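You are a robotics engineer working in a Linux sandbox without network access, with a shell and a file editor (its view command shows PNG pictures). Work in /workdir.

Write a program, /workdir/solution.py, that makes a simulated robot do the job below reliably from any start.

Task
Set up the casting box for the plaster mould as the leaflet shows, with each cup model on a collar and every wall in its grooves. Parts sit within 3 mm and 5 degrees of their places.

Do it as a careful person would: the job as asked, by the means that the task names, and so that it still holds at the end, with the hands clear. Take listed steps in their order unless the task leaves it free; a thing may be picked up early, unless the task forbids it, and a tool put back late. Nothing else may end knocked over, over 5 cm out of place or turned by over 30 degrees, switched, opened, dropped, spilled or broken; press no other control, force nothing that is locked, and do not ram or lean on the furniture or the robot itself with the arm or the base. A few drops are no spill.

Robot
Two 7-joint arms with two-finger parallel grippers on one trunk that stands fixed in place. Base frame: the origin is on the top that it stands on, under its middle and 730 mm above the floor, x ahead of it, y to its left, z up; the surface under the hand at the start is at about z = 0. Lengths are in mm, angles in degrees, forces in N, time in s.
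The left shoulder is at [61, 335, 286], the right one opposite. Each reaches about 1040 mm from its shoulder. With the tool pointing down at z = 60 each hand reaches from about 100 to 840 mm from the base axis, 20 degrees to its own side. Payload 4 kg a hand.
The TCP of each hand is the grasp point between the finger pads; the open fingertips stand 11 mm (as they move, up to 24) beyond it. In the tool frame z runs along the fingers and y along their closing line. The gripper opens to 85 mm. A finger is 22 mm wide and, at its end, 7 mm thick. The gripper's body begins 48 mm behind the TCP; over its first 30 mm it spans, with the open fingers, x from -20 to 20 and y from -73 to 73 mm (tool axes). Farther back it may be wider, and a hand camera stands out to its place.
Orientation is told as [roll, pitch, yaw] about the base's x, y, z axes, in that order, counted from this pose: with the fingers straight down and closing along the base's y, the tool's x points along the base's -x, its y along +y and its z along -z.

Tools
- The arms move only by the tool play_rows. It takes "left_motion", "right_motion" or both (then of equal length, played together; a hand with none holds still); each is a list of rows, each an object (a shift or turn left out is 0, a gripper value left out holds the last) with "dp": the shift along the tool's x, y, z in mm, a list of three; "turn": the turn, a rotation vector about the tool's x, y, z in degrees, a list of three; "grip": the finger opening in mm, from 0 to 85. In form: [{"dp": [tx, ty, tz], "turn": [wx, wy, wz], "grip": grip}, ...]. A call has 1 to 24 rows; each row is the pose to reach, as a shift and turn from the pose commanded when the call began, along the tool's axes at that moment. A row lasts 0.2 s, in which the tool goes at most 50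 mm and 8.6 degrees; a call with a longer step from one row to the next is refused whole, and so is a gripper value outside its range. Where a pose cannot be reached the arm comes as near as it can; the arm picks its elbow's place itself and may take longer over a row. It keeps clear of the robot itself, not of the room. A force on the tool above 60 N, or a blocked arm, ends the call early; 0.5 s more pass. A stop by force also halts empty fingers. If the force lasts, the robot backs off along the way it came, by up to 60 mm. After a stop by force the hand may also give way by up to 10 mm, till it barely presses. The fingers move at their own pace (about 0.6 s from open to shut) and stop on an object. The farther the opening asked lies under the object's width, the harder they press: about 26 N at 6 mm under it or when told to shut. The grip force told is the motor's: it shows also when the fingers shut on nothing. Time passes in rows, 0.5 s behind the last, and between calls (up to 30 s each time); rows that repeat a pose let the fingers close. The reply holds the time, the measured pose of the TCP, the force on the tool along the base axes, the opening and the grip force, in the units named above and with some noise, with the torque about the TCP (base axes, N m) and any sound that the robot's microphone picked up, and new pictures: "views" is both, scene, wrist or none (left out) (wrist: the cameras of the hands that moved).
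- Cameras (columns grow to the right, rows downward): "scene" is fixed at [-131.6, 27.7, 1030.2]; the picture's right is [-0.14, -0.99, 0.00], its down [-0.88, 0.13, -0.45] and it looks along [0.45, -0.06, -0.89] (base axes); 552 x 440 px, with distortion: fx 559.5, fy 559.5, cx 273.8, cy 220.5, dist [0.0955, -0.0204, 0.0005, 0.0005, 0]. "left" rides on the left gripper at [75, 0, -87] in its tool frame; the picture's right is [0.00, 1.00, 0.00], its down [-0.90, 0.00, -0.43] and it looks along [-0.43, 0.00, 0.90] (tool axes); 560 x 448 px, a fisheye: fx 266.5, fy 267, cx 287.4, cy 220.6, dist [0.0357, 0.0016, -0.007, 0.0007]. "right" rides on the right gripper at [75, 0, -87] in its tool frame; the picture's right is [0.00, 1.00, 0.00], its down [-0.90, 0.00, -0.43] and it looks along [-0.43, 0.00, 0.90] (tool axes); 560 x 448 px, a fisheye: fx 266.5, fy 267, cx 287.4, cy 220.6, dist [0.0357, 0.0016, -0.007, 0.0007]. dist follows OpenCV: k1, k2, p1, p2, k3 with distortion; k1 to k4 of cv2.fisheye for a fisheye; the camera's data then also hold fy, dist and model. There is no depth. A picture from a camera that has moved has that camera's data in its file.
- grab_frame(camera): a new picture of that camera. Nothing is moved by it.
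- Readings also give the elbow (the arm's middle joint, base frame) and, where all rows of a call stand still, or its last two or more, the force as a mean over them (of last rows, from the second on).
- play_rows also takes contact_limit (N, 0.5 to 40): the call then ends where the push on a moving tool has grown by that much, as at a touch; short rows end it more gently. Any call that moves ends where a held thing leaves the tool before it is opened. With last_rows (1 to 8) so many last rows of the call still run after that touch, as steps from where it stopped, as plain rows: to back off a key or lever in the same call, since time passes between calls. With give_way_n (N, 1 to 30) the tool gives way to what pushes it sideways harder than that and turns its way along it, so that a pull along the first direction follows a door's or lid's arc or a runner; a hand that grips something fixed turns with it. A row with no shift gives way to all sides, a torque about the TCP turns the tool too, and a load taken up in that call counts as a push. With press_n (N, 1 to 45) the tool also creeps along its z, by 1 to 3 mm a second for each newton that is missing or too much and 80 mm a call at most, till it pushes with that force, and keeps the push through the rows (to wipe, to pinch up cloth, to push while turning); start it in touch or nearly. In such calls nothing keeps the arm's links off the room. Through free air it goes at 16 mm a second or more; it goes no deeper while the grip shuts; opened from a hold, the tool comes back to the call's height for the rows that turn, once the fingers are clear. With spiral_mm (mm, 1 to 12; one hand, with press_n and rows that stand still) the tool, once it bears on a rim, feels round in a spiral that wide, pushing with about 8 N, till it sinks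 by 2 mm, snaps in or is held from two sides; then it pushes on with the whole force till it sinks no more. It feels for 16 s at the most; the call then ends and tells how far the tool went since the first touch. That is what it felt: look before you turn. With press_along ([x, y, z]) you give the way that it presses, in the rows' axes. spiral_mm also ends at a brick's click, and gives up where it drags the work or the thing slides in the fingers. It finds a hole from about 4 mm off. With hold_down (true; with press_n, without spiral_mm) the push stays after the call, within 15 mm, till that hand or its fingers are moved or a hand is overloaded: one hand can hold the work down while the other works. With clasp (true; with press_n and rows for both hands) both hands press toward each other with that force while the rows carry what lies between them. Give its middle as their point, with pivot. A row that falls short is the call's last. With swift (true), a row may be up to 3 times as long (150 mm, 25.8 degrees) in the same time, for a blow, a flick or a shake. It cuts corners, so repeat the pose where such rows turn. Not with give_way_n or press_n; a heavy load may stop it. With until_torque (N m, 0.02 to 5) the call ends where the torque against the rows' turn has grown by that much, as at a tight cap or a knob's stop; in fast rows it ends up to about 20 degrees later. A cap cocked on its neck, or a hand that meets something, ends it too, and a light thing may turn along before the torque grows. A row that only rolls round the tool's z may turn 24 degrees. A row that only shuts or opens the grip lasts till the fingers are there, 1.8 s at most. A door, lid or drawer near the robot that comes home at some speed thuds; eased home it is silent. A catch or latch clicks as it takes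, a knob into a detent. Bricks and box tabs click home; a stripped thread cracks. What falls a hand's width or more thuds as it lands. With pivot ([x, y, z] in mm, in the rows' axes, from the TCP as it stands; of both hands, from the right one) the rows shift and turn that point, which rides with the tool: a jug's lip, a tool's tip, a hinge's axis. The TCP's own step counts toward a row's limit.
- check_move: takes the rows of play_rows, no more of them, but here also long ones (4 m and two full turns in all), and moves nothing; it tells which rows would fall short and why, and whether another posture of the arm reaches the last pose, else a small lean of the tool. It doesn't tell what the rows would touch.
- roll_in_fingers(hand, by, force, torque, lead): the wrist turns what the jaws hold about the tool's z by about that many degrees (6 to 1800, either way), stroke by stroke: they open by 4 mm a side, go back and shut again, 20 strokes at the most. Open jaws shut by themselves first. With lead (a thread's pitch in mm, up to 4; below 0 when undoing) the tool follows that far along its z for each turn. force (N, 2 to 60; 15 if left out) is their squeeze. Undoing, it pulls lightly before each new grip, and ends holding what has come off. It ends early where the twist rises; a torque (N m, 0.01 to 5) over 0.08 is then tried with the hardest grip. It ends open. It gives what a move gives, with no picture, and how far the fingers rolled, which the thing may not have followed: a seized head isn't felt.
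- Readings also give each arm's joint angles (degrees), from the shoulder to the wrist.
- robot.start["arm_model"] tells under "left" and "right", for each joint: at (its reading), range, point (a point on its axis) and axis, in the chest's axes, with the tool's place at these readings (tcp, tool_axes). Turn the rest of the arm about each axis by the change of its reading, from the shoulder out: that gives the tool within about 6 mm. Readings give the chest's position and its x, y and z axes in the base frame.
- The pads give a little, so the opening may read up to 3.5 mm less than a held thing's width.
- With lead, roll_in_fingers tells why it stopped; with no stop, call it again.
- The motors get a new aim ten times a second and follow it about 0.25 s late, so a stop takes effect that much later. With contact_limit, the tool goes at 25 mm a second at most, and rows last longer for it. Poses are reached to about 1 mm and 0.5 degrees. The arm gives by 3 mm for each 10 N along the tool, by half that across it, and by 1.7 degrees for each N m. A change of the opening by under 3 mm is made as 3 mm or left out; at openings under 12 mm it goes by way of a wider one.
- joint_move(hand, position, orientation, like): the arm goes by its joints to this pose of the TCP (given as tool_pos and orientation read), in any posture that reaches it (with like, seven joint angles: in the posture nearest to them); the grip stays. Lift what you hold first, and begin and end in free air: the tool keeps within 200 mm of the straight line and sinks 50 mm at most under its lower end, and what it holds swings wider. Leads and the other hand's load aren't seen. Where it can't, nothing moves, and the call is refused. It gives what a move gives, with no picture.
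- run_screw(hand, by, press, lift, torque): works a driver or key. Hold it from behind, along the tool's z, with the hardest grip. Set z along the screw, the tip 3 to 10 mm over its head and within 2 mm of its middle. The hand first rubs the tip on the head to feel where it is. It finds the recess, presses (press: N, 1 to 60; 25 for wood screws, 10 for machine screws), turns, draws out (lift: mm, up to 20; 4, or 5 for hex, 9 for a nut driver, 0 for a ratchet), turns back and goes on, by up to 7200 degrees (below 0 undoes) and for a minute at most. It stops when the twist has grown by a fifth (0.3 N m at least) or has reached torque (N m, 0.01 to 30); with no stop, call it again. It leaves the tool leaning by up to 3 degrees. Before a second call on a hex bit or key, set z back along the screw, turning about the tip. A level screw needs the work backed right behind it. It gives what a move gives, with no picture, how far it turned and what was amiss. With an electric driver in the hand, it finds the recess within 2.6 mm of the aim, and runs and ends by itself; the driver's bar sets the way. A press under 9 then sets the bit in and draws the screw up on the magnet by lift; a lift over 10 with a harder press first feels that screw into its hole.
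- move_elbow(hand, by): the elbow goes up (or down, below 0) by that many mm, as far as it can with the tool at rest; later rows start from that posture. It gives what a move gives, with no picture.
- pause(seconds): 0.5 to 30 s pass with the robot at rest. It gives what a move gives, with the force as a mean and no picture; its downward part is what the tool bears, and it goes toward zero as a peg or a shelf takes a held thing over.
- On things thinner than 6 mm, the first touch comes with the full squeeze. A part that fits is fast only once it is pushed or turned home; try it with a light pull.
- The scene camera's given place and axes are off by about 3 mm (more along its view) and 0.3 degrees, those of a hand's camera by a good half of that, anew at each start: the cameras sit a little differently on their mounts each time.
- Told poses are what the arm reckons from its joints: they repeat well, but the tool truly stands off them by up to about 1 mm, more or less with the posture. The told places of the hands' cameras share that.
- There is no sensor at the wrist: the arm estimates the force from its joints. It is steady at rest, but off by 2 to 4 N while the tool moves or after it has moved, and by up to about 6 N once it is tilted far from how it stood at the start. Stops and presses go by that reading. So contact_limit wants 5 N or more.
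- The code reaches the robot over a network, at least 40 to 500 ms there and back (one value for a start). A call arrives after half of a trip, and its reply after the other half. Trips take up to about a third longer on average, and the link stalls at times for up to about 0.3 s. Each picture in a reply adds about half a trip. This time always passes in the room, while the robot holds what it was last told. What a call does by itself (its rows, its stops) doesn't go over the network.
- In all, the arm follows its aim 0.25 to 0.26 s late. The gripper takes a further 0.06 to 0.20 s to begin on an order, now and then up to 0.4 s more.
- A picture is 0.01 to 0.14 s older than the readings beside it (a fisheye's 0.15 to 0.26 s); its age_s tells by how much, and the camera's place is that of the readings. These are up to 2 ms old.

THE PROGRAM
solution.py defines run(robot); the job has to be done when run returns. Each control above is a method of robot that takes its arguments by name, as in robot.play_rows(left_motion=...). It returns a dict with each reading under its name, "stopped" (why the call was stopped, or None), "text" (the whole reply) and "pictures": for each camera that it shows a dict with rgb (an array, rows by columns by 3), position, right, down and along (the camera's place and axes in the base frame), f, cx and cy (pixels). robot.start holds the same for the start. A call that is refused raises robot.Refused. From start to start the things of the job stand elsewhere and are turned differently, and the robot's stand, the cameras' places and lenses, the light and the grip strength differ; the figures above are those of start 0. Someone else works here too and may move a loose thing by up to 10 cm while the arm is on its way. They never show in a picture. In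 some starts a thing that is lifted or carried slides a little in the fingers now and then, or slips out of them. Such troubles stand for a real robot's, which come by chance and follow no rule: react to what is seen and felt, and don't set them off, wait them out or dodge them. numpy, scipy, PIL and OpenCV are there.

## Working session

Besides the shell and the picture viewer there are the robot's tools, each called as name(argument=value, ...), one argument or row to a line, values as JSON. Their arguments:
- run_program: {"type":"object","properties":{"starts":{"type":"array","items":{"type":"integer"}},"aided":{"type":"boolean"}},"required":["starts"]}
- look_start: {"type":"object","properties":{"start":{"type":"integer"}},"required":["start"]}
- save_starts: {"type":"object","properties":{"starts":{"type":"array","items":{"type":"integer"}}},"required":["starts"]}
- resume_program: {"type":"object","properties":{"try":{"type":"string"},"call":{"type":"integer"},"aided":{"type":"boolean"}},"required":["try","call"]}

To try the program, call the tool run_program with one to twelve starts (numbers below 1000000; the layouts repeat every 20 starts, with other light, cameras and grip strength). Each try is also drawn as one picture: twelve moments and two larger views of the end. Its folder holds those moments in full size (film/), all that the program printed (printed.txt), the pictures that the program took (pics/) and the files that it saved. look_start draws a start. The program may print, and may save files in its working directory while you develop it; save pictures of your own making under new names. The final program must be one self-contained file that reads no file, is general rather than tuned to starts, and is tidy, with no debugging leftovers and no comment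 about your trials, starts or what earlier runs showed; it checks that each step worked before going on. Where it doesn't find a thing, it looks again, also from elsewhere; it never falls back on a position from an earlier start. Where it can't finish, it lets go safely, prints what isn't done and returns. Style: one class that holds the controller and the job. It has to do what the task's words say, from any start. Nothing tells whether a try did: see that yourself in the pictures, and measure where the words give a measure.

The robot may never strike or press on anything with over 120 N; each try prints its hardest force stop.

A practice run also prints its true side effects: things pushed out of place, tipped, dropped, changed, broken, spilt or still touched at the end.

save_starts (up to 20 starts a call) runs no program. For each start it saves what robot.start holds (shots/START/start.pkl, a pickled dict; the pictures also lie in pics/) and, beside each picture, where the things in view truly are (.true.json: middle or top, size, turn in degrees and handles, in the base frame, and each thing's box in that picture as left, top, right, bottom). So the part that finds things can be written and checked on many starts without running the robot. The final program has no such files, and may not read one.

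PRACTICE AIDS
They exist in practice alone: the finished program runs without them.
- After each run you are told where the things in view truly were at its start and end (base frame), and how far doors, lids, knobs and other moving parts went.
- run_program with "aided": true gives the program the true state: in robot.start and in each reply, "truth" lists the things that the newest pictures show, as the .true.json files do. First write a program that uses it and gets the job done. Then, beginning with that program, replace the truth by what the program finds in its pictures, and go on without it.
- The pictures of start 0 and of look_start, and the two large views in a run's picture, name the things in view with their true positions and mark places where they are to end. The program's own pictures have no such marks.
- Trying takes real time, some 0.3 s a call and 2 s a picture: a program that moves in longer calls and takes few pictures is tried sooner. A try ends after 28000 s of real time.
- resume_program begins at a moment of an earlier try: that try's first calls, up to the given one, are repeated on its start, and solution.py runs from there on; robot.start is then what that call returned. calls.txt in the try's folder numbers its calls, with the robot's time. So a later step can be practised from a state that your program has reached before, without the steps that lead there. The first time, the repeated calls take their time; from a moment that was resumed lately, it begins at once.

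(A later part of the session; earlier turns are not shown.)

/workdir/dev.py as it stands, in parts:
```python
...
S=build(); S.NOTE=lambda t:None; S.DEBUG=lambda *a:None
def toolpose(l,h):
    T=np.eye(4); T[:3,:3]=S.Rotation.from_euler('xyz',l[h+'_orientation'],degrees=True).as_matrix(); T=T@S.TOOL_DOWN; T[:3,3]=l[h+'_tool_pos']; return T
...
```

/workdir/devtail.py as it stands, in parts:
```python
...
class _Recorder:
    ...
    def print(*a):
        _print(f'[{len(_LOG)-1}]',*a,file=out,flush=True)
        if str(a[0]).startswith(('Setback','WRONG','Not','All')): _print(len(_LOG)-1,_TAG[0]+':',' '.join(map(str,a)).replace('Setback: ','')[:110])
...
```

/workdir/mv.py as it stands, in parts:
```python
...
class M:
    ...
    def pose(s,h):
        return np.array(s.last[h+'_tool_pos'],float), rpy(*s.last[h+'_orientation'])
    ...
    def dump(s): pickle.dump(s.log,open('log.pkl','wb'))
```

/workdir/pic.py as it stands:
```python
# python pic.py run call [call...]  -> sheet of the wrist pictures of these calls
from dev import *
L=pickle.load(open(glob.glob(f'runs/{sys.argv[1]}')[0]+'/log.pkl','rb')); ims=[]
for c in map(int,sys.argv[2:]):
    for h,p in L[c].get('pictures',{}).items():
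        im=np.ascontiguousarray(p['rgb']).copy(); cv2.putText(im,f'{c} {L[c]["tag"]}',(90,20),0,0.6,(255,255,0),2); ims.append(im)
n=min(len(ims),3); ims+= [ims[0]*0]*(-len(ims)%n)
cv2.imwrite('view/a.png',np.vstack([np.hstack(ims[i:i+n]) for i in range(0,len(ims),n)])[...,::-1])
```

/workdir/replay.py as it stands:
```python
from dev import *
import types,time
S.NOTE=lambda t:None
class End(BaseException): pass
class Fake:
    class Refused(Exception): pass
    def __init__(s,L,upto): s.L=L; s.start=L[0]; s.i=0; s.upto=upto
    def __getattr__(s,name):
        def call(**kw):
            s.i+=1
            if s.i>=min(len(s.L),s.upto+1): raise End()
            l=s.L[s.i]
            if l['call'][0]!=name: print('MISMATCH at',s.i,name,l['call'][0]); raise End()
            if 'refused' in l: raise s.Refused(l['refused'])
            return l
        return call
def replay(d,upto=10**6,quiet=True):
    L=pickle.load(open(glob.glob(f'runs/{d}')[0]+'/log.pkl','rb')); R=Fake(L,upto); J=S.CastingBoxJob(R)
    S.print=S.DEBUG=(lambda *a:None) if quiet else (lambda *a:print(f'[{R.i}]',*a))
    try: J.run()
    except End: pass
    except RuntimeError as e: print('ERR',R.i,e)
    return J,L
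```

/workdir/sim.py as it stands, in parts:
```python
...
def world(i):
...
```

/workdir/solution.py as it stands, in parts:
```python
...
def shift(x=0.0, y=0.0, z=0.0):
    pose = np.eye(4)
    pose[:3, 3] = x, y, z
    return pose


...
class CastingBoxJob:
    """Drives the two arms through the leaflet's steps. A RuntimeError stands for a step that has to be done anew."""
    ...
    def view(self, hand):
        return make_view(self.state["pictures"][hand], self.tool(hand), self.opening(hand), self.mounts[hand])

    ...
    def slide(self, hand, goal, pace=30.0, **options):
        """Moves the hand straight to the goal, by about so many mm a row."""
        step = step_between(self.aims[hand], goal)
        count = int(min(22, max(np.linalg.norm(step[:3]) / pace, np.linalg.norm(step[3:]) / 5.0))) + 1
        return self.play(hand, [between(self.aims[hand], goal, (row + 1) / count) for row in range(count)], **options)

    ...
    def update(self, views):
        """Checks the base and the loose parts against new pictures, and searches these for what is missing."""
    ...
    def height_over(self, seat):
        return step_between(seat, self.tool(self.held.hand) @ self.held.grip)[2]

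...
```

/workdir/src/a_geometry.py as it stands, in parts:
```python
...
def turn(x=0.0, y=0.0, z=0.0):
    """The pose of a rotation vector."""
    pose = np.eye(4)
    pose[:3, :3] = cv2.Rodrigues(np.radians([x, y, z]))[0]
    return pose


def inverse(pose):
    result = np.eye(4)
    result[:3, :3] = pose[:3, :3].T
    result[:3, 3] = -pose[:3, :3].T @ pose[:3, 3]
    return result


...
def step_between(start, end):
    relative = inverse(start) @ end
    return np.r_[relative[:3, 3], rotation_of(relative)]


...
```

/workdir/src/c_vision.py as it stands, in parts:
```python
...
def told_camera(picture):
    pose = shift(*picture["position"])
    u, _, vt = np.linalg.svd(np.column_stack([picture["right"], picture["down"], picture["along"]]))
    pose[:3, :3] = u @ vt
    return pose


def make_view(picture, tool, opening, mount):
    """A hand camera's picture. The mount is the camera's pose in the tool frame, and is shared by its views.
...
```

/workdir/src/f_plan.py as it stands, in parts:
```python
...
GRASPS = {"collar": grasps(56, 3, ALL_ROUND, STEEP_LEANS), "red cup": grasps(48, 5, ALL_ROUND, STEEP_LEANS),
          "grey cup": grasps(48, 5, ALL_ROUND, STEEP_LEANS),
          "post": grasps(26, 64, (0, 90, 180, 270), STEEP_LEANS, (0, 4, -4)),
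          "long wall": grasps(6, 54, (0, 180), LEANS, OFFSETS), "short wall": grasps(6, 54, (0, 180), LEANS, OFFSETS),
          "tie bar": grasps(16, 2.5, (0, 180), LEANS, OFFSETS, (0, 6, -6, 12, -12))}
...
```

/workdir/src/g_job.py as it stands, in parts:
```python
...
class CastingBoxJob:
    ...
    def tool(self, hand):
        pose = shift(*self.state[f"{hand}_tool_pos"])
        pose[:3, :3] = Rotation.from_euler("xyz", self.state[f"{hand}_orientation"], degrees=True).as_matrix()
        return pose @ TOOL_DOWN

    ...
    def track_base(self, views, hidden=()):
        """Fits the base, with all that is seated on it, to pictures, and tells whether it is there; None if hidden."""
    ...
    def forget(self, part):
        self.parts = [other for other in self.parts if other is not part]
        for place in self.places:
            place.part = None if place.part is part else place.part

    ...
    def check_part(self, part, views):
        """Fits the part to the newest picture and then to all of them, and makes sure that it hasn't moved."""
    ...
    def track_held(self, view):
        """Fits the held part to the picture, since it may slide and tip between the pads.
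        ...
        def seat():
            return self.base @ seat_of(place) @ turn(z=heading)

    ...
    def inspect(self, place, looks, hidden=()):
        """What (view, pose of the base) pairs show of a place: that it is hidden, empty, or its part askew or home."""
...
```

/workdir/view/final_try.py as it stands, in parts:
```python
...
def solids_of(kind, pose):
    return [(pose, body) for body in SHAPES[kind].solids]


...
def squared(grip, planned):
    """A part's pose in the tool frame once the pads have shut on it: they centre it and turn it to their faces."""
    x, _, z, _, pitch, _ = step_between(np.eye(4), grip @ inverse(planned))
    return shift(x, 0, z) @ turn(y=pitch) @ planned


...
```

run_program(
  starts=[241,261,260,268,256,247],
)

```text
start 241: the program ran to its end; ended at 888 s after 349 calls; force stops 0; side effects: none; picture: runs/033_start241/film.png
truly, at the start (base frame, mm): casting base middle [246.0, -15.0, 35.0], turned -17.0 degrees; model collar middle [271.0, -202.0, 19.0], turned -84.0 degrees; cup model middle [175.0, -371.0, 26.0], turned -54.0 degrees; model collar middle [282.0, -292.0, 19.0], turned -151.0 degrees; cup model middle [418.0, -416.0, 32.0], turned 40.0 degrees; corner post middle [350.0, -230.0, 68.0], turned -98.0 degrees; corner post middle [350.0, -315.0, 68.0], turned -93.0 degrees; corner post middle [435.0, -230.0, 68.0], turned 2.0 degrees; corner post middle [435.0, -315.0, 68.0], turned 7.0 degrees; long wall middle [435.0, 255.0, 66.0], turned -90.0 degrees; long wall middle [375.0, 255.0, 66.0], turned -90.0 degrees; short wall middle [315.0, 255.0, 66.0], turned -90.0 degrees; short wall middle [255.0, 255.0, 66.0], turned -90.0 degrees; tie bar middle [465.0, 75.0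, 19.0], turned -92.0 degrees; tie bar middle [478.0, -117.0, 19.0], turned -93.0 degrees; mould board middle [360.0, -35.0, 6.0], turned -90.0 degrees
truly, at the end (base frame, mm): casting base middle [245.0, -15.0, 35.0], turned -17.0 degrees; model collar middle [284.0, -27.0, 38.0], turned -116.0 degrees; cup model middle [205.0, -3.0, 69.0], turned 49.0 degrees; model collar middle [206.0, -3.0, 37.0], turned 12.0 degrees; cup model middle [284.0, -27.0, 65.0], turned 158.0 degrees; corner post middle [355.0, 13.0, 77.0], turned 163.0 degrees; corner post middle [320.0, -101.0, 77.0], turned 73.0 degrees; corner post middle [134.0, -44.0, 73.0], turned -17.0 degrees; corner post middle [169.0, 71.0, 74.0], turned -107.0 degrees; long wall middle [227.0, -73.0, 73.0], turned 163.0 degrees; long wall middle [262.0, 42.0, 73.0], turned -17.0 degrees; short wall middle [338.0, -44.0, 75.0], turned -107.0 degrees; short wall middle [151.0, 14.0, 71.0], turned -107.0 degrees; tie bar middle [148.0, 13.0, 121.0], turned -107.0 degrees; tie bar middle [339.0, -44.0, 124.0], turned -107.0 degrees; blue t-shirt middle [328.0, -626.0, 32.0], its own corners (two of the hem, then the upper outer ends) [[249.0, -630.0, 1.0], [321.0, -622.0, 1.0], [377.0, -724.0, 1.0], [273.0, -549.0, 1.0]], the middle of its top edge [412.0, -648.0, 5.0], 20% lying open
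349 check: All parts are in their places.
real 865 cpu 173 calls 350 pics 124

start 261: the program ran to its end; ended at 823 s after 341 calls; force stops 0; side effects: none; picture: runs/033_start261/film.png
truly, at the start (base frame, mm): casting base middle [246.0, -15.0, 35.0], turned -17.0 degrees; model collar middle [271.0, -202.0, 19.0], turned -84.0 degrees; cup model middle [175.0, -371.0, 26.0], turned -54.0 degrees; model collar middle [282.0, -292.0, 19.0], turned -151.0 degrees; cup model middle [418.0, -416.0, 32.0], turned 40.0 degrees; corner post middle [350.0, -230.0, 68.0], turned -98.0 degrees; corner post middle [350.0, -315.0, 68.0], turned -93.0 degrees; corner post middle [435.0, -230.0, 68.0], turned 2.0 degrees; corner post middle [435.0, -315.0, 68.0], turned 7.0 degrees; long wall middle [435.0, 255.0, 66.0], turned -90.0 degrees; long wall middle [375.0, 255.0, 66.0], turned -90.0 degrees; short wall middle [315.0, 255.0, 66.0], turned -90.0 degrees; short wall middle [255.0, 255.0, 66.0], turned -90.0 degrees; tie bar middle [465.0, 75.0, 19.0], turned -92.0 degrees; tie bar middle [478.0, -117.0, 19.0], turned -93.0 degrees; mould board middle [360.0, -35.0, 6.0], turned -90.0 degrees
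truly, at the end (base frame, mm): casting base middle [245.0, -15.0, 35.0], turned -17.0 degrees; model collar middle [207.0, -3.0, 37.0], turned -41.0 degrees; cup model middle [206.0, -3.0, 69.0], turned 49.0 degrees; model collar middle [285.0, -27.0, 38.0], turned -138.0 degrees; cup model middle [284.0, -27.0, 65.0], turned -112.0 degrees; corner post middle [320.0, -101.0, 77.0], turned 73.0 degrees; corner post middle [356.0, 13.0, 77.0], turned 163.0 degrees; corner post middle [134.0, -43.0, 73.0], turned -17.0 degrees; corner post middle [169.0, 71.0, 74.0], turned -107.0 degrees; long wall middle [227.0, -72.0, 73.0], turned 163.0 degrees; long wall middle [263.0, 42.0, 73.0], turned -17.0 degrees; short wall middle [338.0, -44.0, 75.0], turned -107.0 degrees; short wall middle [152.0, 14.0, 71.0], turned -107.0 degrees; tie bar middle [339.0, -45.0, 124.0], turned 73.0 degrees; tie bar middle [149.0, 14.0, 121.0], turned 73.0 degrees; blue t-shirt middle [328.0, -626.0, 32.0], its own corners (two of the hem, then the upper outer ends) [[249.0, -630.0, 1.0], [321.0, -622.0, 1.0], [377.0, -724.0, 1.0], [273.0, -549.0, 1.0]], the middle of its top edge [412.0, -648.0, 5.0], 20% lying open
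341 check: All parts are in their places.
real 824 cpu 173 calls 342 pics 124

start 260: the program ran to its end; ended at 870 s after 343 calls; force stops 0; side effects: none; picture: runs/033_start260/film.png
truly, at the start (base frame, mm): casting base middle [248.0, -34.0, 35.0], turned -6.0 degrees; model collar middle [281.0, -218.0, 19.0], turned 13.0 degrees; cup model middle [283.0, -420.0, 38.0], turned -70.0 degrees; model collar middle [155.0, -293.0, 7.0], turned -102.0 degrees; cup model middle [350.0, -405.0, 32.0], turned -90.0 degrees; corner post middle [350.0, -230.0, 68.0], turned -98.0 degrees; corner post middle [350.0, -315.0, 68.0], turned -93.0 degrees; corner post middle [435.0, -230.0, 68.0], turned 2.0 degrees; corner post middle [435.0, -315.0, 68.0], turned 7.0 degrees; long wall middle [435.0, 255.0, 66.0], turned -90.0 degrees; long wall middle [375.0, 255.0, 66.0], turned -90.0 degrees; short wall middle [315.0, 255.0, 66.0], turned -90.0 degrees; short wall middle [255.0, 255.0, 66.0], turned -90.0 degrees; tie bar middle [465.0, 75.0, 19.0], turned -92.0 degrees; tie bar middle [492.0, -130.0, 19.0], turned -83.0 degrees; mould board middle [360.0, -35.0, 6.0], turned -90.0 degrees
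truly, at the end (base frame, mm): casting base middle [248.0, -34.0, 35.0], turned -6.0 degrees; model collar middle [289.0, -38.0, 38.0], turned -38.0 degrees; cup model middle [207.0, -30.0, 69.0], turned 14.0 degrees; model collar middle [207.0, -30.0, 37.0], turned -93.0 degrees; cup model middle [288.0, -39.0, 65.0], turned -6.0 degrees; corner post middle [350.0, 15.0, 77.0], turned 174.0 degrees; corner post middle [338.0, -104.0, 76.0], turned 84.0 degrees; corner post middle [143.0, -84.0, 73.0], turned -6.0 degrees; corner post middle [156.0, 36.0, 74.0], turned -96.0 degrees; long wall middle [240.0, -94.0, 73.0], turned 174.0 degrees; long wall middle [253.0, 25.0, 73.0], turned 174.0 degrees; short wall middle [344.0, -44.0, 74.0], turned -96.0 degrees; short wall middle [149.0, -25.0, 71.0], turned -96.0 degrees; tie bar middle [147.0, -24.0, 121.0], turned -96.0 degrees; tie bar middle [345.0, -45.0, 124.0], turned -96.0 degrees; blue t-shirt middle [328.0, -626.0, 32.0], its own corners (two of the hem, then the upper outer ends) [[249.0, -630.0, 1.0], [321.0, -622.0, 1.0], [377.0, -724.0, 1.0], [273.0, -549.0, 1.0]], the middle of its top edge [412.0, -648.0, 5.0], 20% lying open
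343 check: All parts are in their places.
real 866 cpu 186 calls 344 pics 124

start 268: the program ran to its end; ended at 925 s after 344 calls; force stops 0; side effects: none; picture: runs/033_start268/film.png
truly, at the start (base frame, mm): casting base middle [256.0, 27.0, 35.0], turned 21.0 degrees; model collar middle [279.0, -182.0, 19.0], turned -11.0 degrees; cup model middle [179.0, -273.0, 26.0], turned -67.0 degrees; model collar middle [263.0, -389.0, 19.0], turned 19.0 degrees; cup model middle [423.0, -360.0, 32.0], turned 70.0 degrees; corner post middle [350.0, -180.0, 68.0], turned -98.0 degrees; corner post middle [350.0, -265.0, 68.0], turned -93.0 degrees; corner post middle [435.0, -180.0, 68.0], turned 2.0 degrees; corner post middle [435.0, -265.0, 68.0], turned 7.0 degrees; long wall middle [435.0, 305.0, 66.0], turned -90.0 degrees; long wall middle [375.0, 305.0, 66.0], turned -90.0 degrees; short wall middle [315.0, 305.0, 66.0], turned -90.0 degrees; short wall middle [255.0, 305.0, 66.0], turned -90.0 degrees; tie bar middle [455.0, 113.0, 19.0], turned -82.0 degrees; tie bar middle [465.0, -55.0, 19.0], turned -88.0 degrees; wall holder middle [345.0, 305.0, 28.0], turned -90.0 degrees
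truly, at the end (base frame, mm): casting base middle [255.0, 27.0, 35.0], turned 21.0 degrees; model collar middle [217.0, 13.0, 37.0], turned 101.0 degrees; cup model middle [216.0, 12.0, 70.0], turned -30.0 degrees; model collar middle [294.0, 42.0, 38.0], turned 86.0 degrees; cup model middle [293.0, 42.0, 65.0], turned -89.0 degrees; corner post middle [324.0, 118.0, 77.0], turned -158.0 degrees; corner post middle [367.0, 7.0, 77.0], turned 111.0 degrees; corner post middle [142.0, 47.0, 73.0], turned -69.0 degrees; corner post middle [185.0, -64.0, 74.0], turned 21.0 degrees; long wall middle [233.0, 82.0, 73.0], turned -159.0 degrees; long wall middle [276.0, -29.0, 73.0], turned -159.0 degrees; short wall middle [346.0, 62.0, 75.0], turned -69.0 degrees; short wall middle [164.0, -8.0, 71.0], turned -69.0 degrees; tie bar middle [346.0, 63.0, 124.0], turned 111.0 degrees; tie bar middle [161.0, -9.0, 121.0], turned -68.0 degrees; blue t-shirt middle [328.0, -576.0, 32.0], its own corners (two of the hem, then the upper outer ends) [[249.0, -580.0, 1.0], [321.0, -572.0, 1.0], [378.0, -674.0, 1.0], [274.0, -499.0, 1.0]], the middle of its top edge [412.0, -598.0, 5.0], 20% lying open
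344 check: All parts are in their places.
real 892 cpu 174 calls 345 pics 124

start 256: the program ran to its end; ended at 1002 s after 361 calls; force stops 0; side effects: none; picture: runs/033_start256/film.png
truly, at the start (base frame, mm): casting base middle [254.0, -81.0, 35.0], turned 24.0 degrees; model collar middle [260.0, -280.0, 19.0], turned -90.0 degrees; cup model middle [235.0, -483.0, 38.0], turned -44.0 degrees; model collar middle [242.0, -367.0, 19.0], turned -177.0 degrees; cup model middle [435.0, -429.0, 32.0], turned 74.0 degrees; corner post middle [350.0, -280.0, 68.0], turned -98.0 degrees; corner post middle [350.0, -365.0, 68.0], turned -93.0 degrees; corner post middle [435.0, -280.0, 68.0], turned 2.0 degrees; corner post middle [435.0, -365.0, 68.0], turned 7.0 degrees; long wall middle [435.0, 205.0, 66.0], turned -90.0 degrees; long wall middle [375.0, 205.0, 66.0], turned -90.0 degrees; short wall middle [315.0, 205.0, 66.0], turned -90.0 degrees; short wall middle [255.0, 205.0, 66.0], turned -90.0 degrees; tie bar middle [465.0, 25.0, 19.0], turned -92.0 degrees; tie bar middle [465.0, -155.0, 19.0], turned -88.0 degrees; wall holder middle [345.0, 205.0, 28.0], turned -90.0 degrees
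truly, at the end (base frame, mm): casting base middle [254.0, -81.0, 35.0], turned 24.0 degrees; model collar middle [291.0, -65.0, 39.0], turned -77.0 degrees; cup model middle [215.0, -97.0, 70.0], turned 40.0 degrees; model collar middle [216.0, -97.0, 37.0], turned -94.0 degrees; cup model middle [291.0, -65.0, 66.0], turned 158.0 degrees; corner post middle [366.0, -97.0, 77.0], turned 113.0 degrees; corner post middle [319.0, 13.0, 77.0], turned -156.0 degrees; corner post middle [187.0, -175.0, 74.0], turned 23.0 degrees; corner post middle [139.0, -65.0, 73.0], turned -67.0 degrees; long wall middle [229.0, -26.0, 73.0], turned -157.0 degrees; long wall middle [276.0, -136.0, 73.0], turned -157.0 degrees; short wall middle [343.0, -43.0, 75.0], turned 114.0 degrees; short wall middle [163.0, -120.0, 71.0], turned -66.0 degrees; tie bar middle [161.0, -121.0, 121.0], turned 113.0 degrees; tie bar middle [343.0, -41.0, 124.0], turned 113.0 degrees; blue t-shirt middle [328.0, -676.0, 32.0], its own corners (two of the hem, then the upper outer ends) [[249.0, -680.0, 1.0], [321.0, -672.0, 1.0], [378.0, -774.0, 1.0], [274.0, -599.0, 1.0]], the middle of its top edge [412.0, -698.0, 5.0], 20% lying open
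260 grip short wall: the short wall has slipped out of the fingers.
361 check: All parts are in their places.
real 951 cpu 203 calls 362 pics 131

start 247: the program ran to its end; ended at 967 s after 345 calls; force stops 0; side effects: none; picture: runs/033_start247/film.png
truly, at the start (base frame, mm): casting base middle [258.0, -50.0, 35.0], turned -1.0 degrees; model collar middle [260.0, -230.0, 19.0], turned -90.0 degrees; cup model middle [258.0, -431.0, 38.0], turned -170.0 degrees; model collar middle [222.0, -327.0, 19.0], turned -15.0 degrees; cup model middle [435.0, -389.0, 32.0], turned 105.0 degrees; corner post middle [350.0, -230.0, 68.0], turned -98.0 degrees; corner post middle [350.0, -315.0, 68.0], turned -93.0 degrees; corner post middle [435.0, -230.0, 68.0], turned 2.0 degrees; corner post middle [435.0, -315.0, 68.0], turned 7.0 degrees; long wall middle [435.0, 255.0, 66.0], turned -90.0 degrees; long wall middle [375.0, 255.0, 66.0], turned -90.0 degrees; short wall middle [315.0, 255.0, 66.0], turned -90.0 degrees; short wall middle [255.0, 255.0, 66.0], turned -90.0 degrees; tie bar middle [393.0, 124.0, 19.0], turned -173.0 degrees; tie bar middle [488.0, -257.0, 19.0], turned 81.0 degrees; mould board middle [360.0, -35.0, 6.0], turned -90.0 degrees
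truly, at the end (base frame, mm): casting base middle [258.0, -50.0, 35.0], turned -1.0 degrees; model collar middle [299.0, -50.0, 38.0], turned -70.0 degrees; cup model middle [216.0, -50.0, 70.0], turned -82.0 degrees; model collar middle [217.0, -49.0, 37.0], turned 59.0 degrees; cup model middle [298.0, -50.0, 65.0], turned 179.0 degrees; corner post middle [356.0, 8.0, 76.0], turned 179.0 degrees; corner post middle [354.0, -111.0, 76.0], turned 89.0 degrees; corner post middle [159.0, -108.0, 74.0], turned -1.0 degrees; corner post middle [160.0, 11.0, 74.0], turned -91.0 degrees; long wall middle [258.0, 10.0, 73.0], turned 179.0 degrees; long wall middle [256.0, -110.0, 73.0], turned 179.0 degrees; short wall middle [355.0, -51.0, 74.0], turned -91.0 degrees; short wall middle [159.0, -49.0, 72.0], turned -91.0 degrees; tie bar middle [157.0, -49.0, 121.0], turned 89.0 degrees; tie bar middle [356.0, -51.0, 124.0], turned -91.0 degrees; blue t-shirt middle [328.0, -626.0, 32.0], its own corners (two of the hem, then the upper outer ends) [[249.0, -630.0, 1.0], [321.0, -622.0, 1.0], [378.0, -724.0, 1.0], [274.0, -549.0, 1.0]], the middle of its top edge [412.0, -648.0, 5.0], 20% lying open
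345 check: All parts are in their places.
real 889 cpu 193 calls 346 pics 124
```

```bash
cd /workdir && grep -n 'long wall' runs/033_start241/log.txt | cut -c1-150 | head -8; awk -F'[][]' '$2>=232 && $2<=256' runs/033_start241/log.txt | cut -c1-150; cat runs/032_start241/pics/283_left.json | head -c 700; echo; sed -n 1,40p wallset.py
```

```text
12:[25] found long wall [436.85 254.33  23.74] 1 0.72
14:[25] found long wall [376.72 254.31  23.9 ] 1 0.7
142:[211] long wall left [436.85 254.33  23.74] (0, 0, 0) 1 cost 20 572.6
156:[233] seat long wall [ 0.   -0.18  0.29  0.02  0.11 -0.13] 0.85 110
157:[233] long wall left [376.72 254.31  23.9 ] (0, 0, 0) 1 cost 10 616.0
171:[253] seat long wall [ 0.   -0.02  0.38  0.    0.02  0.03] 0.84 110
182:[257] seat long wall [-0.   -0.21  0.35 -0.03 -0.03 -0.08] 0.84 192
183:[257] seat long wall [0.   0.04 0.03 0.06 0.04 0.01] 0.81 203
[233] base [ 0.03  0.27 -0.1   0.08 -0.03 -0.01] 0.78 1098
[233] seat long wall [ 0.   -0.18  0.29  0.02  0.11 -0.13] 0.85 110
[233] long wall left [376.72 254.31  23.9 ] (0, 0, 0) 1 cost 10 616.0
[237] part [ 0.39  1.87  0.19  1.35 -0.02  0.12] 0.77 182
[237] part [-0.01  0.31 -0.1   0.18  0.03  0.01] 0.76 364
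[239] part [ 0.16  0.47  0.14  0.1   0.01 -0.1 ] 0.76 108
[239] part [-0.13 -0.67 -0.09 -0.36  0.04  0.07] 0.72 475
[240] grip [ 0.13 -0.49  0.22 -0.2   0.2  -0.1 ] 6.1
[243] held [ -2.19   0.61 -10.62  -0.02  -0.22  -0.04] 0.78 0.81
[246] held [ 0.1  -0.02 -0.31 -0.    0.06 -0.02] 0.72 0.75
[247] held [ 0.12 -0.02 -0.03 -0.    0.05 -0.01] 0.71 0.74
[247] base [-0.28  0.06  0.89 -0.19  0.05  0.1 ] 0.76 877
[247] seat post [-0.59 -0.17 -0.05 -0.03  0.01  0.07] 0.73 55
[247] seat post [0. 0. 0. 0. 0. 0.] 0.0 0
[250] lower [-0.2   0.22 -0.43 -0.12  0.03 -0.15] None [-3.1, -1.6, 3.4]
[253] base [ 0.23 -0.29 -0.46 -0.2   0.19 -0.11] 0.8 1106
[253] seat long wall [ 0.   -0.02  0.38  0.    0.02  0.03] 0.84 110
[255] base [-0.13  0.32 -0.43  0.42 -0.07  0.09] 0.79 1068
{"position": [329.3, 18.3, 301.0], "right": [-0.2963, -0.9551, -0.0089], "down": [-0.8704, 0.2661, 0.4144], "along": [-0.3933, 0.1306, -0.9101], "f": 266.5, "cx": 287.4, "cy": 220.6, "fy": 267.0, "dist": [0.0357, 0.0016, -0.007, 0.0007], "model": "fisheye", "age_s": 0.242}
# collects pictures of held walls with the grip they were taken with
from dev import *
import os
out=[]
for d in sys.argv[1:]:
    V=views(d); 
    for h in S.HANDS:
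        own=[v for v in V if v.hand==h and v.tag=='survey' and v.n>2]
        if own: S.locate_camera(own)
    grip=None
    for v in V:
        if 'wall' not in v.tag: continue
        kind=v.tag.split(' ',1)[1]
        if v.tag.startswith('approach'):
            last=v
        elif v.tag.split()[0] in ('carry','hover','lower'):
            lean=180-S.tilt_of(last.tool)
            way=min(S.GRASPS[kind].ways,key=lambda w:S.tilt_of(last.tool@w.grip)+0.01*w.cost)
            pic={k:getattr(v,k) for k in ('tool','opening','mount','size','focal','centre','lens','rgb')}
            pre={k:getattr(last,k) for k in ('tool','opening','mount','size','focal','centre','lens','rgb')}
            out.append((d[5:],v.n,v.tag,kind,way.grip,way.pads,way.style,pic,pre))
pickle.dump(out,open('walls.pkl','wb')); print(len(out))
```

```bash
cd /workdir && cat > t33.py <<'EOF'
# what the pictures of 032_start241 show of the missed long wall
from replay import *
import json
J,L=replay('033_start241',234)
told=S.inverse(toolpose(L[0],'left'))@S.told_camera(L[0]['pictures']['left'])
def load(n,opening):
    p=json.load(open(f'runs/032_start241/pics/{n}_left.json')); p['rgb']=cv2.imread(f'runs/032_start241/pics/{n}_left.png')[...,::-1].copy()
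    v=S.make_view(p,S.told_camera(p)@S.inverse(told),opening,J.mounts['left']); v.rgb=p['rgb']; return v
V={n:load(n,o) for n,o in ((272,85),(273,22),(275,22),(279,6),(282,6),(283,6),(290,6),(292,6),(297,6),(299,6),(305,6),(307,6),(312,6))}
pickle.dump((V,J.base,J.parts,J.places,J.board),open('m241.pkl','wb'))
EOF
python t33.py; cat > t34.py <<'EOF'
from dev import *
from sim import world
V,base,parts,places,board=pickle.load(open('m241.pkl','rb'))
J=world(1); J.base,J.parts,J.places,J.board=base,parts,places,board
S.DEBUG=lambda *a:print('   ',*a)
wall=[p for p in J.parts if p.kind=='long wall' and p.seat is None][0]
vs=[V[272],V[273]]; J.check_part(wall,vs); vs.append(V[275]); J.check_part(wall,vs)
way=min(S.GRASPS['long wall'].ways,key=lambda w:np.linalg.norm(S.step_between(V[275].tool,wall.pose@w.tool)))
print(way.style,S.step_between(V[275].tool,wall.pose@way.tool))
J.forget(wall); grip=S.squared(S.inverse(V[275].tool)@wall.pose,way.grip)
J.held=S.Record(kind='long wall',hand='left',grip=grip,pads=way.pads)
place=[p for p in places if p.kind=='long wall' and not p.part][0]
for n in (279,282,283,290,292,297,299,305,307,312):
    v=V[n]; print(n); J.track_held(v)
    if n>279:
        hid=S.solids_of('long wall',v.tool@J.held.grip); J.track_base([v],hid)
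        if n in (283,292):
            for p in place.posts: J.inspect(p,[(v,J.base)],hid)
        for lab,g in (('first grip',grip),('tracked',J.held.grip)):
            print('   ',lab,min((S.step_between(J.base@place.seat@S.turn(z=h),v.tool@g) for h in (0,180)),key=lambda s:np.linalg.norm(s[3:])))
ims=[cv2.resize(V[n].rgb[10:330,200:380],None,fx=3,fy=3,interpolation=cv2.INTER_CUBIC) for n in (279,282,283)]
cv2.imwrite('view/a.png',np.hstack(ims)[...,::-1])
EOF
python t34.py
```

```text
    part [ 1.5   1.65  0.44  1.26 -0.05  0.22] 0.78 184
    part [-0.16  0.18  0.12  0.14 -0.01 -0.01] 0.79 366
    part [-0.28  0.25  0.16  0.44  0.01 -0.16] 0.75 108
    part [ 0.09 -0.08  0.1  -0.23  0.02  0.16] 0.75 471
(0, 0, 0) [-0.21 -0.65 -0.29 -0.11  0.14  0.08]
279
    held [ -2.31   0.6  -10.76  -0.02  -0.21  -0.06] 0.78 0.81
282
    held [-0.15 -0.02 -0.73 -0.    0.07 -0.02] 0.73 0.75
    base [-0.79  1.11  0.99 -0.15  0.17  0.04] 0.78 900
    first grip [  0.13   0.45 123.21  -0.26   0.02  -0.13]
    tracked [  0.13   0.45 123.21  -0.26   0.02  -0.13]
283
    held [ 0.55 -0.02 -0.54 -0.    0.05 -0.01] 0.68 0.71
    base [ 0.7  -0.35 -0.11 -0.02  0.05 -0.02] 0.77 880
    seat post [-1.3   0.18  0.18  0.13  0.   -0.49] 0.7 55
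    seat post [0. 0. 0. 0. 0. 0.] 0.0 0
    first grip [  0.81   0.34 104.2   -0.28   0.1   -0.11]
    tracked [  0.81   0.34 104.2   -0.28   0.1   -0.11]
290
    held [-2.8  -0.22  5.66  0.    0.04  0.01] 0.19 0.34
    base [-1.21  0.55  0.33 -0.2   0.51  0.05] 0.72 728
    first grip [-2.15 -1.02 37.   -0.32  0.79 -0.1 ]
    tracked [-2.15 -1.02 37.   -0.32  0.79 -0.1 ]
292
    held [-0.29  0.06  1.9  -0.    0.01  0.02] 0.09 0.25
    base [ 0.78 -0.23 -0.07  0.25 -0.48 -0.13] 0.76 872
    seat post [-1.19  0.04 -0.27  0.13 -0.01  0.17] 0.44 57
    seat post [0. 0. 0. 0. 0. 0.] 0.0 0
    first grip [ -1.37  -0.27 104.02  -0.06  -0.     0.02]
    tracked [ -1.37  -0.27 104.02  -0.06  -0.     0.02]
297
    held [-3.28 -0.18  3.97  0.   -0.03  0.04] 0.22 0.32
    base [ 0.08 -0.08 -0.03 -0.29  0.05  0.11] 0.73 740
    first grip [ 0.26 -0.95 36.81 -0.21  0.49 -0.14]
    tracked [ 0.26 -0.95 36.81 -0.21  0.49 -0.14]
299
    held [ 0.1   0.05  2.73 -0.    0.01  0.  ] 0.1 0.25
    base [-0.51  0.26 -0.44  0.35 -0.04 -0.13] 0.74 875
    first grip [ -2.46  -1.88 103.44   0.01   0.38   0.08]
    tracked [ -2.46  -1.88 103.44   0.01   0.38   0.08]
305
    held [-0.52 -0.13  2.79  0.    0.02  0.01] 0.09 0.29
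    base [ 0.26  0.02  0.22 -0.27  0.05  0.1 ] 0.74 743
    first grip [-5.8  -2.84 41.32 -0.11  0.61  0.18]
    tracked [-5.8  -2.84 41.32 -0.11  0.61  0.18]
307
    held [-1.31 -0.18 20.36  0.    0.12 -0.01] 0.04 0.31
    base [-0.03  0.44  0.01  0.34 -0.01 -0.04] 0.75 866
    first grip [ -3.    -3.79 103.88   0.2    0.13   0.21]
    tracked [ -3.    -3.79 103.88   0.2    0.13   0.21]
312
    held [ 0.19 -0.35  2.77  0.01  0.07 -0.02] 0.11 0.27
    base [-0.08 -0.42  0.08  0.02  0.01 -0.03] 0.74 730
    first grip [-0.54 -7.01 38.73  0.07  0.03  0.87]
    tracked [-0.54 -7.01 38.73  0.07  0.03  0.87]
```

View /workdir/view/a.png

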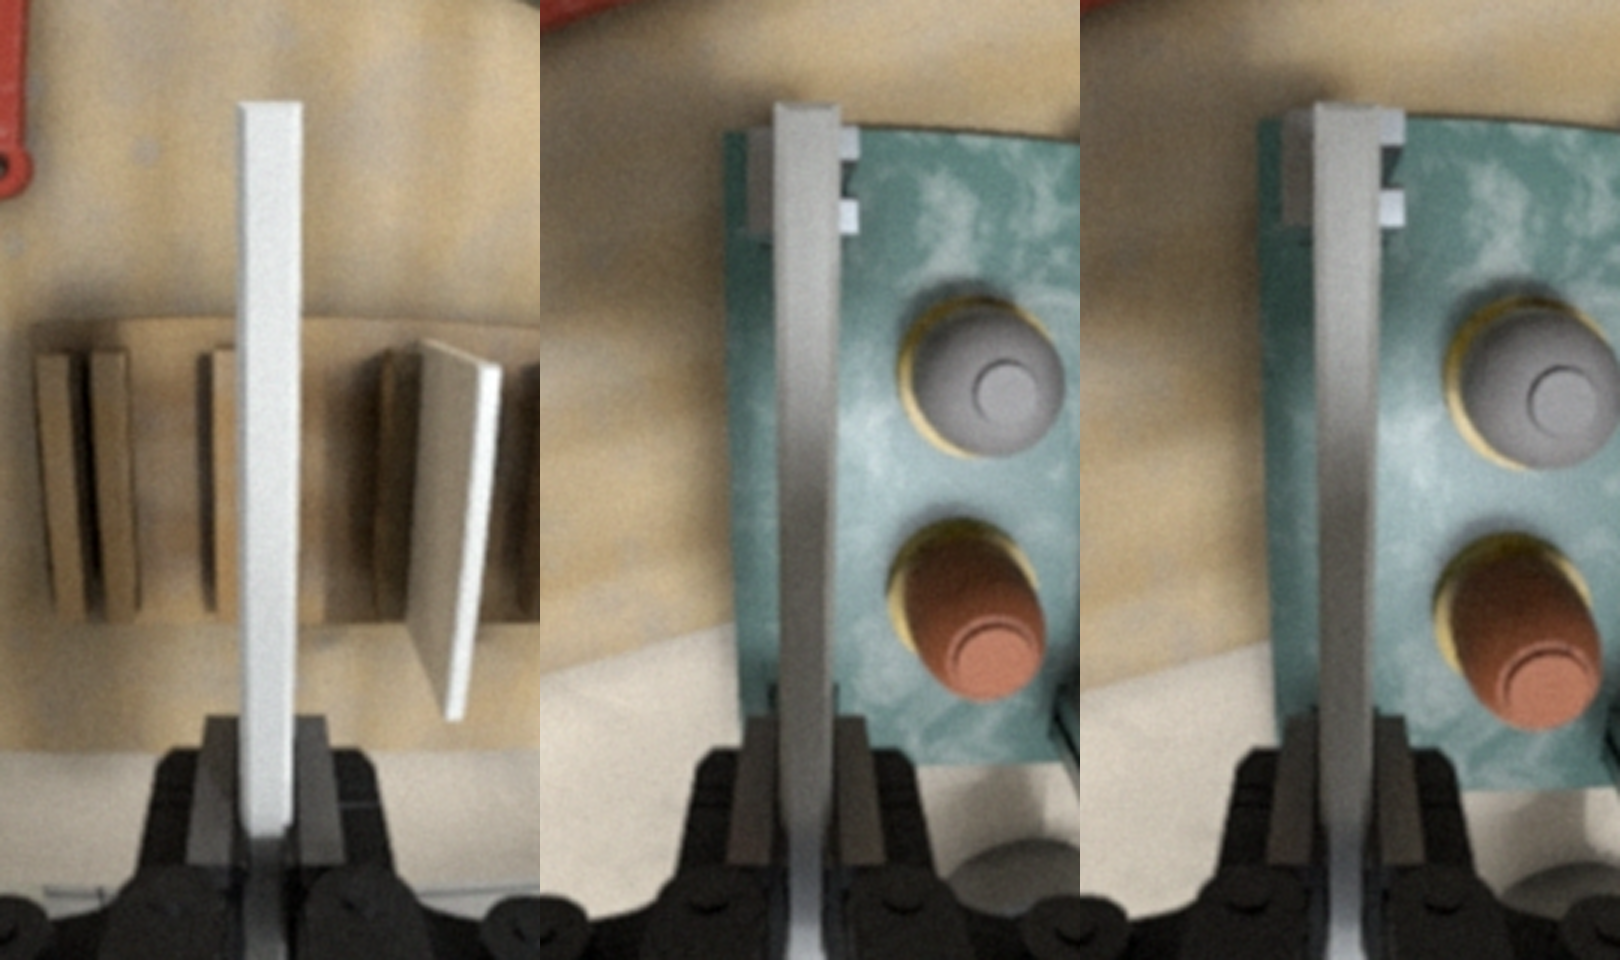

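```bash
cd /workdir && cat > t35.py <<'EOF'
# per kind: how many insertions needed more than one lowering; supports of held parts
import pickle, glob, collections, re, sys, os, numpy as np
tot=collections.Counter(); multi=collections.Counter(); sup=collections.defaultdict(list)
for d in sorted(glob.glob('runs/0[123]*')):
    if int(d[5:8])<int(sys.argv[1]) or int(d[5:8]) in (27,28,29) or not os.path.exists(d+'/log.pkl'): continue
    L=pickle.load(open(d+'/log.pkl','rb')); tags=[l['tag'] for l in L]
    seq=[(i,t) for i,t in enumerate(tags) if i==0 or t!=tags[i-1]]
    n=0
    for i,t in seq:
        if t.startswith('carry'): kind=t[6:]; tot[kind]+=1; n=0
        if t.startswith('lower'):
            n+=1
            if n==2: multi[kind]+=1; print(d[5:],i,kind)
    for line in open(d+'/log.txt'):
        m=re.match(r'\[(\d+)\] held \[.*\] ([-\d.]+) ([-\d.]+)',line)
        if m: t=tags[int(m[1])]; sup[t.split(' ',1)[-1]].append((max(float(m[2]),float(m[3])),d[5:],m[1]))
for k in tot: s=sorted(sup[k]); print(k,tot[k],multi[k],'lowest held supports',s[:4],'1%',s[len(s)//100][0])
EOF
python t35.py 20
```

```text
023_start35 308 short wall
026_start64 303 short wall
collar 74 0 lowest held supports [(0.71, '033_start247', '41'), (0.72, '024_start53', '40'), (0.72, '026_start67', '38'), (0.72, '031_start131', '39')] 1% 0.72
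grey cup 37 0 lowest held supports [(0.64, '030_start80', '85'), (0.65, '026_start67', '84'), (0.65, '026_start70', '87'), (0.65, '030_start80', '86')] 1% 0.64
red cup 40 0 lowest held supports [(0.67, '031_start215', '117'), (0.73, '031_start215', '118'), (0.75, '031_start215', '111'), (0.76, '024_start35', '108')] 1% 0.67
post 144 0 lowest held supports [(0.7, '031_start131', '196'), (0.71, '030_start80', '193'), (0.71, '033_start256', '171'), (0.72, '024_start56', '171')] 1% 0.72
long wall 70 0 lowest held supports [(0.64, '033_start268', '219'), (0.67, '033_start247', '223'), (0.68, '033_start247', '222'), (0.7, '030_start80', '223')] 1% 0.67
short wall 70 2 lowest held supports [(0.61, '031_start128', '259'), (0.62, '031_start126', '281'), (0.62, '033_start247', '263'), (0.63, '031_start132', '281')] 1% 0.62
tie bar 68 0 lowest held supports [(0.47, '024_start59', '337'), (0.48, '024_start59', '338'), (0.52, '024_start59', '334'), (0.74, '026_start62', '336')] 1% 0.48
```

```bash
cd /workdir && awk -F'[][]' '$2>=288 && $2<=318' runs/023_start35/log.txt | cut -c1-150; echo; awk -F'[][]' '$2>=284 && $2<=312' runs/026_start64/log.txt | cut -c1-150; python pic.py 026_start64 291 301 303
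```

```text
[289] part [-0.04 -0.07  0.06 -0.48 -0.01 -0.46] 0.87 138
[289] part [ 0.9  -0.21  0.08 -0.11  0.16  0.03] 0.89 277
[291] part [-0.69  0.28  0.17  0.23  0.01  0.05] 0.85 134
[291] part [ 0.22 -0.11 -0.21 -0.1   0.21 -0.03] 0.88 411
[292] grip [-0.35 -0.01  0.31  0.17  0.09  0.2 ] 6.1
[301] base [-0.72 -0.17 -0.06  0.22 -0.19  0.13] 0.71 924
[301] seat post [-0.12  0.23 -0.22 -0.08  0.1  -0.21] 0.83 69
[301] seat post [-0.74 -0.19  0.14 -0.07 -0.18 -0.39] 0.87 137
[304] lower [ 0.84 -0.29 92.52 -0.11  0.63  0.3 ] [ 4.93 -0.58 86.34 -0.19  0.23  0.35] False [2.9, 0.8, 1.4]
[307] base [ 0.27 -0.44  0.38 -0.22  0.02  0.09] 0.71 949
[307] seat post [-0.09 -0.36 -0.31 -0.02  0.12 -0.18] 0.79 63
[307] seat post [-0.81  0.03  0.25  0.04 -0.1  -0.08] 0.85 142
[310] lower [ 4.28 -0.42 89.39 -0.13  0.21  0.19] [ 4.85 -0.98 87.18 -0.3   0.71  0.31] False [1.4, 0.5, 1.5]
[313] base [ 0.02 -0.13  0.27 -0.07 -0.08 -0.05] 0.71 966
[313] seat post [ 0.03  0.13 -0.38 -0.05 -0.   -0.54] 0.75 70
[313] seat post [-0.61 -0.03  0.18  0.03 -0.11 -0.19] 0.86 145
[316] lower [ 4.91 -0.67 90.55 -0.05  0.14  0.47] [ 4.8  -1.3  88.82 -0.22  0.54  0.58] False [0.6, 0.8, 2.4]

[286] part [ 0.16  0.08  0.24  0.04 -0.06  0.31] 0.85 139
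[286] part [-0.15 -0.04  0.1   0.01 -0.04 -0.03] 0.88 280
[288] part [ 1.92 -0.23  0.04 -0.08  0.15 -0.27] 0.88 135
[288] part [-2.38  0.11  0.21  0.05 -0.07  0.12] 0.86 414
[289] grip [-1.   -0.33 -0.06 -0.17  0.27  0.07] 6.0
[292] held [ 1.36  0.01 -0.42  0.   -0.57 -0.01] 0.82 0.83
[295] held [ 1.49  0.02 -0.54 -0.01 -0.51 -0.01] 0.86 0.86
[296] held [ 1.77  0.    0.1   0.    0.27 -0.  ] 0.87 0.87
[296] base [-0.33  0.88 -0.39 -0.07 -0.41 -0.17] 0.68 1185
[296] seat post [-0.25 -0.2   0.58  0.1   0.11 -0.07] 0.78 150
[296] seat post [-0.05 -0.01 -0.03  0.06 -0.01  0.17] 0.87 32
[299] lower [ 0.34  0.42 89.86  0.08 -0.25  0.14] [ 0.18  0.12 85.47  0.08 -0.35  0.14] False [-3.1, -1.2, 2.7]
[300] held [ 0.32 -0.02  1.04  0.01  0.01  0.  ] 0.84 0.84
[302] held [ 1.7   0.01  0.21  0.01 -0.09 -0.  ] 0.85 0.86
[302] base [ 0.36  0.38  0.3   0.06 -0.07  0.04] 0.68 1186
[302] seat post [-0.18 -0.3   0.68  0.12  0.07 -0.08] 0.79 150
[302] seat post [-0.08 -0.16  0.03 -0.01 -0.    0.26] 0.84 34
[305] lower [-0.28 -0.39 89.85 -0.12  0.12  0.07] [ 0.26 -0.11  0.37 -0.12 -0.08 -0.03] True [-3.1, 0.5, 7.3]
[308] base [-0.24 -0.09 -0.16 -0.02  0.12 -0.03] 0.69 1121
[308] seat short wall [ 0.   -0.08  0.29  0.01  0.02  0.08] 0.95 55
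[310] base [-0.14 -1.24 -0.01 -0.13  0.36  0.11] 0.75 1259
[312] base [ 0.56 -0.18  0.3  -0.24 -0.39 -0.15] 0.75 1250
[312] seat collar [ 0.22  0.12  0.    0.06  0.01 -0.  ] 0.81 99
[312] seat collar [-0.05 -0.09 -0.42 -0.01 -0.12  0.  ] 0.91 98
[312] seat red cup [ 0.29  0.74  1.07  0.29 -0.55  0.  ] 0.7 194
[312] seat grey cup [ 0.19 -0.09  0.61 -0.22  0.05  0.  ] 0.71 144
[312] seat post [-0.92 -0.23 -0.25 -0.18  0.37 -0.14] 0.76 281
[312] seat post [-0.11 -0.23 -0.71  0.09  0.08  0.36] 0.68 251
[312] seat post [ 0.56 -0.38 -0.57 -0.06 -0.26  0.39] 0.68 257
[312] seat post [-0.2  -0.28 -0.16 -0.12  0.05 -0.19] 0.78 283
[312] seat long wall [-0.   -0.08  0.25  0.01  0.02 -0.06] 0.95 209
[312] seat long wall [0.   0.01 0.07 0.06 0.04 0.18] 0.91 212
[312] seat short wall [ 0.   -0.13  0.01 -0.04 -0.02  0.17] 0.82 84
[312] seat short wall [ 0.   -0.18  0.3   0.    0.04  0.02] 0.92 87
[312] tie bar left [456.95 139.49  11.62] (0, 0, 0) 0 cost 18 736.4Traceback (most recent call last):
  File "/workdir/pic.py", line 7, in <module>
    n=min(len(ims),3); ims+= [ims[0]*0]*(-len(ims)%n)
                              ~~~^^^
IndexError: list index out of range
```

```bash
cd /workdir && cat probe_topple.py | head -30; sed -n '209,213p' runs/033_start241/calls.txt; cat > t36.py <<'EOF'
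# pickles the job's state at a call of a logged run:  python t36.py run call out
from replay import *
J,L=replay(sys.argv[1],int(sys.argv[2]))
st={k:v for k,v in J.__dict__.items() if k not in ('robot','detours','state')}
st['tried']=st['tried'][:-1]
pickle.dump(st,open(sys.argv[3],'wb')); print(L[int(sys.argv[2])]['tag'],L[int(sys.argv[2])+1]['tag'],L[int(sys.argv[2])]['time'],J.held,[p.kind for p in J.places if p.part])
EOF
python t36.py 033_start241 211 state241.pkl
```

```text
def run(robot):
    job = CastingBoxJob(robot)
    job.survey()
    pick = int(robot.start["left_tool_pos"][0] * 10) % 2
    posts = sorted([p for p in job.parts if p.kind == "post"], key=lambda p: p.pose[0, 3] - 0.3 * p.pose[1, 3])
    todo = posts[:1] + [p for p in job.parts if p.kind == ("red cup", "grey cup")[pick]]
    for part in todo:
        hand = HANDS[int(part.pose[1, 3] < 0)]
        w = GRASPS[part.kind].width
        way = next((way for way in GRASPS[part.kind].ways if job.effort(hand, part.pose @ way.tool, w + 16, carry(way.grip, SHAPES[part.kind].skin), 60, True) < 60), None)
        if way is None:
            continue
        room = cv2.distanceTransform((free_cells(job.blockers(part) + job.bays + job.fixtures()[4:7] + job.fixtures()[-4:]) & (GRID[..., 0] > 150) & (GRID[..., 0] < job.board[0, 3] + 120) & (GRID[..., 1] < 0) & (GRID[..., 1] > -440)).astype(np.uint8), cv2.DIST_L2, 3)
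        room[np.abs(board_edge(job.board, GRID)[0]) < 40] = 0
        spot = GRID[np.unravel_index(room.argmax(), room.shape)]
        floor = 12 * (board_edge(job.board, spot)[0] < 0)
        try:
            job.pick(Record(hand=hand, part=part, way=way))
            best = None
            for yaw in range(0, 360, 30):
                for s in (1, -1):
                    pose = shift(*spot, floor + 60) @ turn(z=yaw) @ turn(y=s * 62) @ shift(z=-SHAPES[part.kind].middle[2]) @ inverse(way.tool @ way.grip) @ way.tool
                    rest = way.tool
                    pose = shift(*spot, floor + 50) @ turn(z=yaw) @ TOOL_DOWN @ turn(y=s * 62) @ shift(z=-10)
                    e = job.effort(hand, pose, w + 16, carry(way.grip, SHAPES[part.kind].skin), 100, False)
                    if best is None or e < best[0]:
                        best = e, pose
            pose = best[1]
209 561.4 s play_rows
210 571.6 s joint_move
211 572.6 s play_rows
212 577.0 s joint_move
213 580.1 s joint_move
check approach long wall 572.6 None ['collar', 'collar', 'red cup', 'grey cup', 'post', 'post', 'post', 'post']
```

```bash
cd /workdir && cat > probe_wall.py <<'EOF'


BIASES = __BIASES__
STEPWISE = __STEPWISE__


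def run(robot):
    import pickle
    st = pickle.load(open('/workdir/state241.pkl', 'rb'))
    job = CastingBoxJob.__new__(CastingBoxJob)
    job.__dict__.update(st, robot=robot, state=robot.start, detours=cycle((-45, 45, 0)))
    real_lower, real_release, biases = job.lower, job.release, list(BIASES)

    def lower(seat, entry):
        if not biases:
            return real_lower(seat, entry)
        held = job.held
        bias = biases.pop(0)
        seat = seat @ shift(*bias * np.sign((seat[:3, 0] @ job.tool(held.hand)[:3, 0])) * np.array([1, 0, 0]))
        print("WRONG by design: bias", bias, "toward the camera's end")
        if STEPWISE:
            grip = held.grip
            for h in (entry + 4, entry - 6, entry - 12, entry - 20, entry - 30, entry - 42):
                ok = job.slide(held.hand, seat @ shift(z=h) @ inverse(grip), 2.5, contact_limit=8, look=True)
                R = job.tool(held.hand)[:3, :3]
                print("depth", entry - h, ok, "force", np.array(job.state[f"{held.hand}_wrist_force"]) @ R, "torque", np.array(job.state[f"{held.hand}_ft_torque"]) @ R)
                job.track_held(job.view(held.hand)); held.grip = grip
            job.slide(held.hand, seat @ shift(z=0) @ inverse(grip), 2.5, contact_limit=8, look=True)
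            print("end", job.height_over(seat)); job.track_held(job.view(held.hand)); held.grip = grip
            raise RuntimeError("fixture puts the wall back")
        return real_lower(seat, entry)

    job.lower = lower
    job.steps = job.steps[:__STEPS__]
    job.run()
EOF
cat > mkp.sh <<'EOF'
#!/bin/bash
# ./mkp.sh "[4,-4]" True 4   -> fixture build
cd /workdir; (cat src/*.py; sed "s/__BIASES__/$1/; s/__STEPWISE__/$2/; s/__STEPS__/$3/" probe_wall.py; cat devtail.py) > solution.py; wc -l solution.py
EOF
chmod +x mkp.sh; ./mkp.sh "[4,-4,0]" True 4
```

```text
1704 solution.py
```

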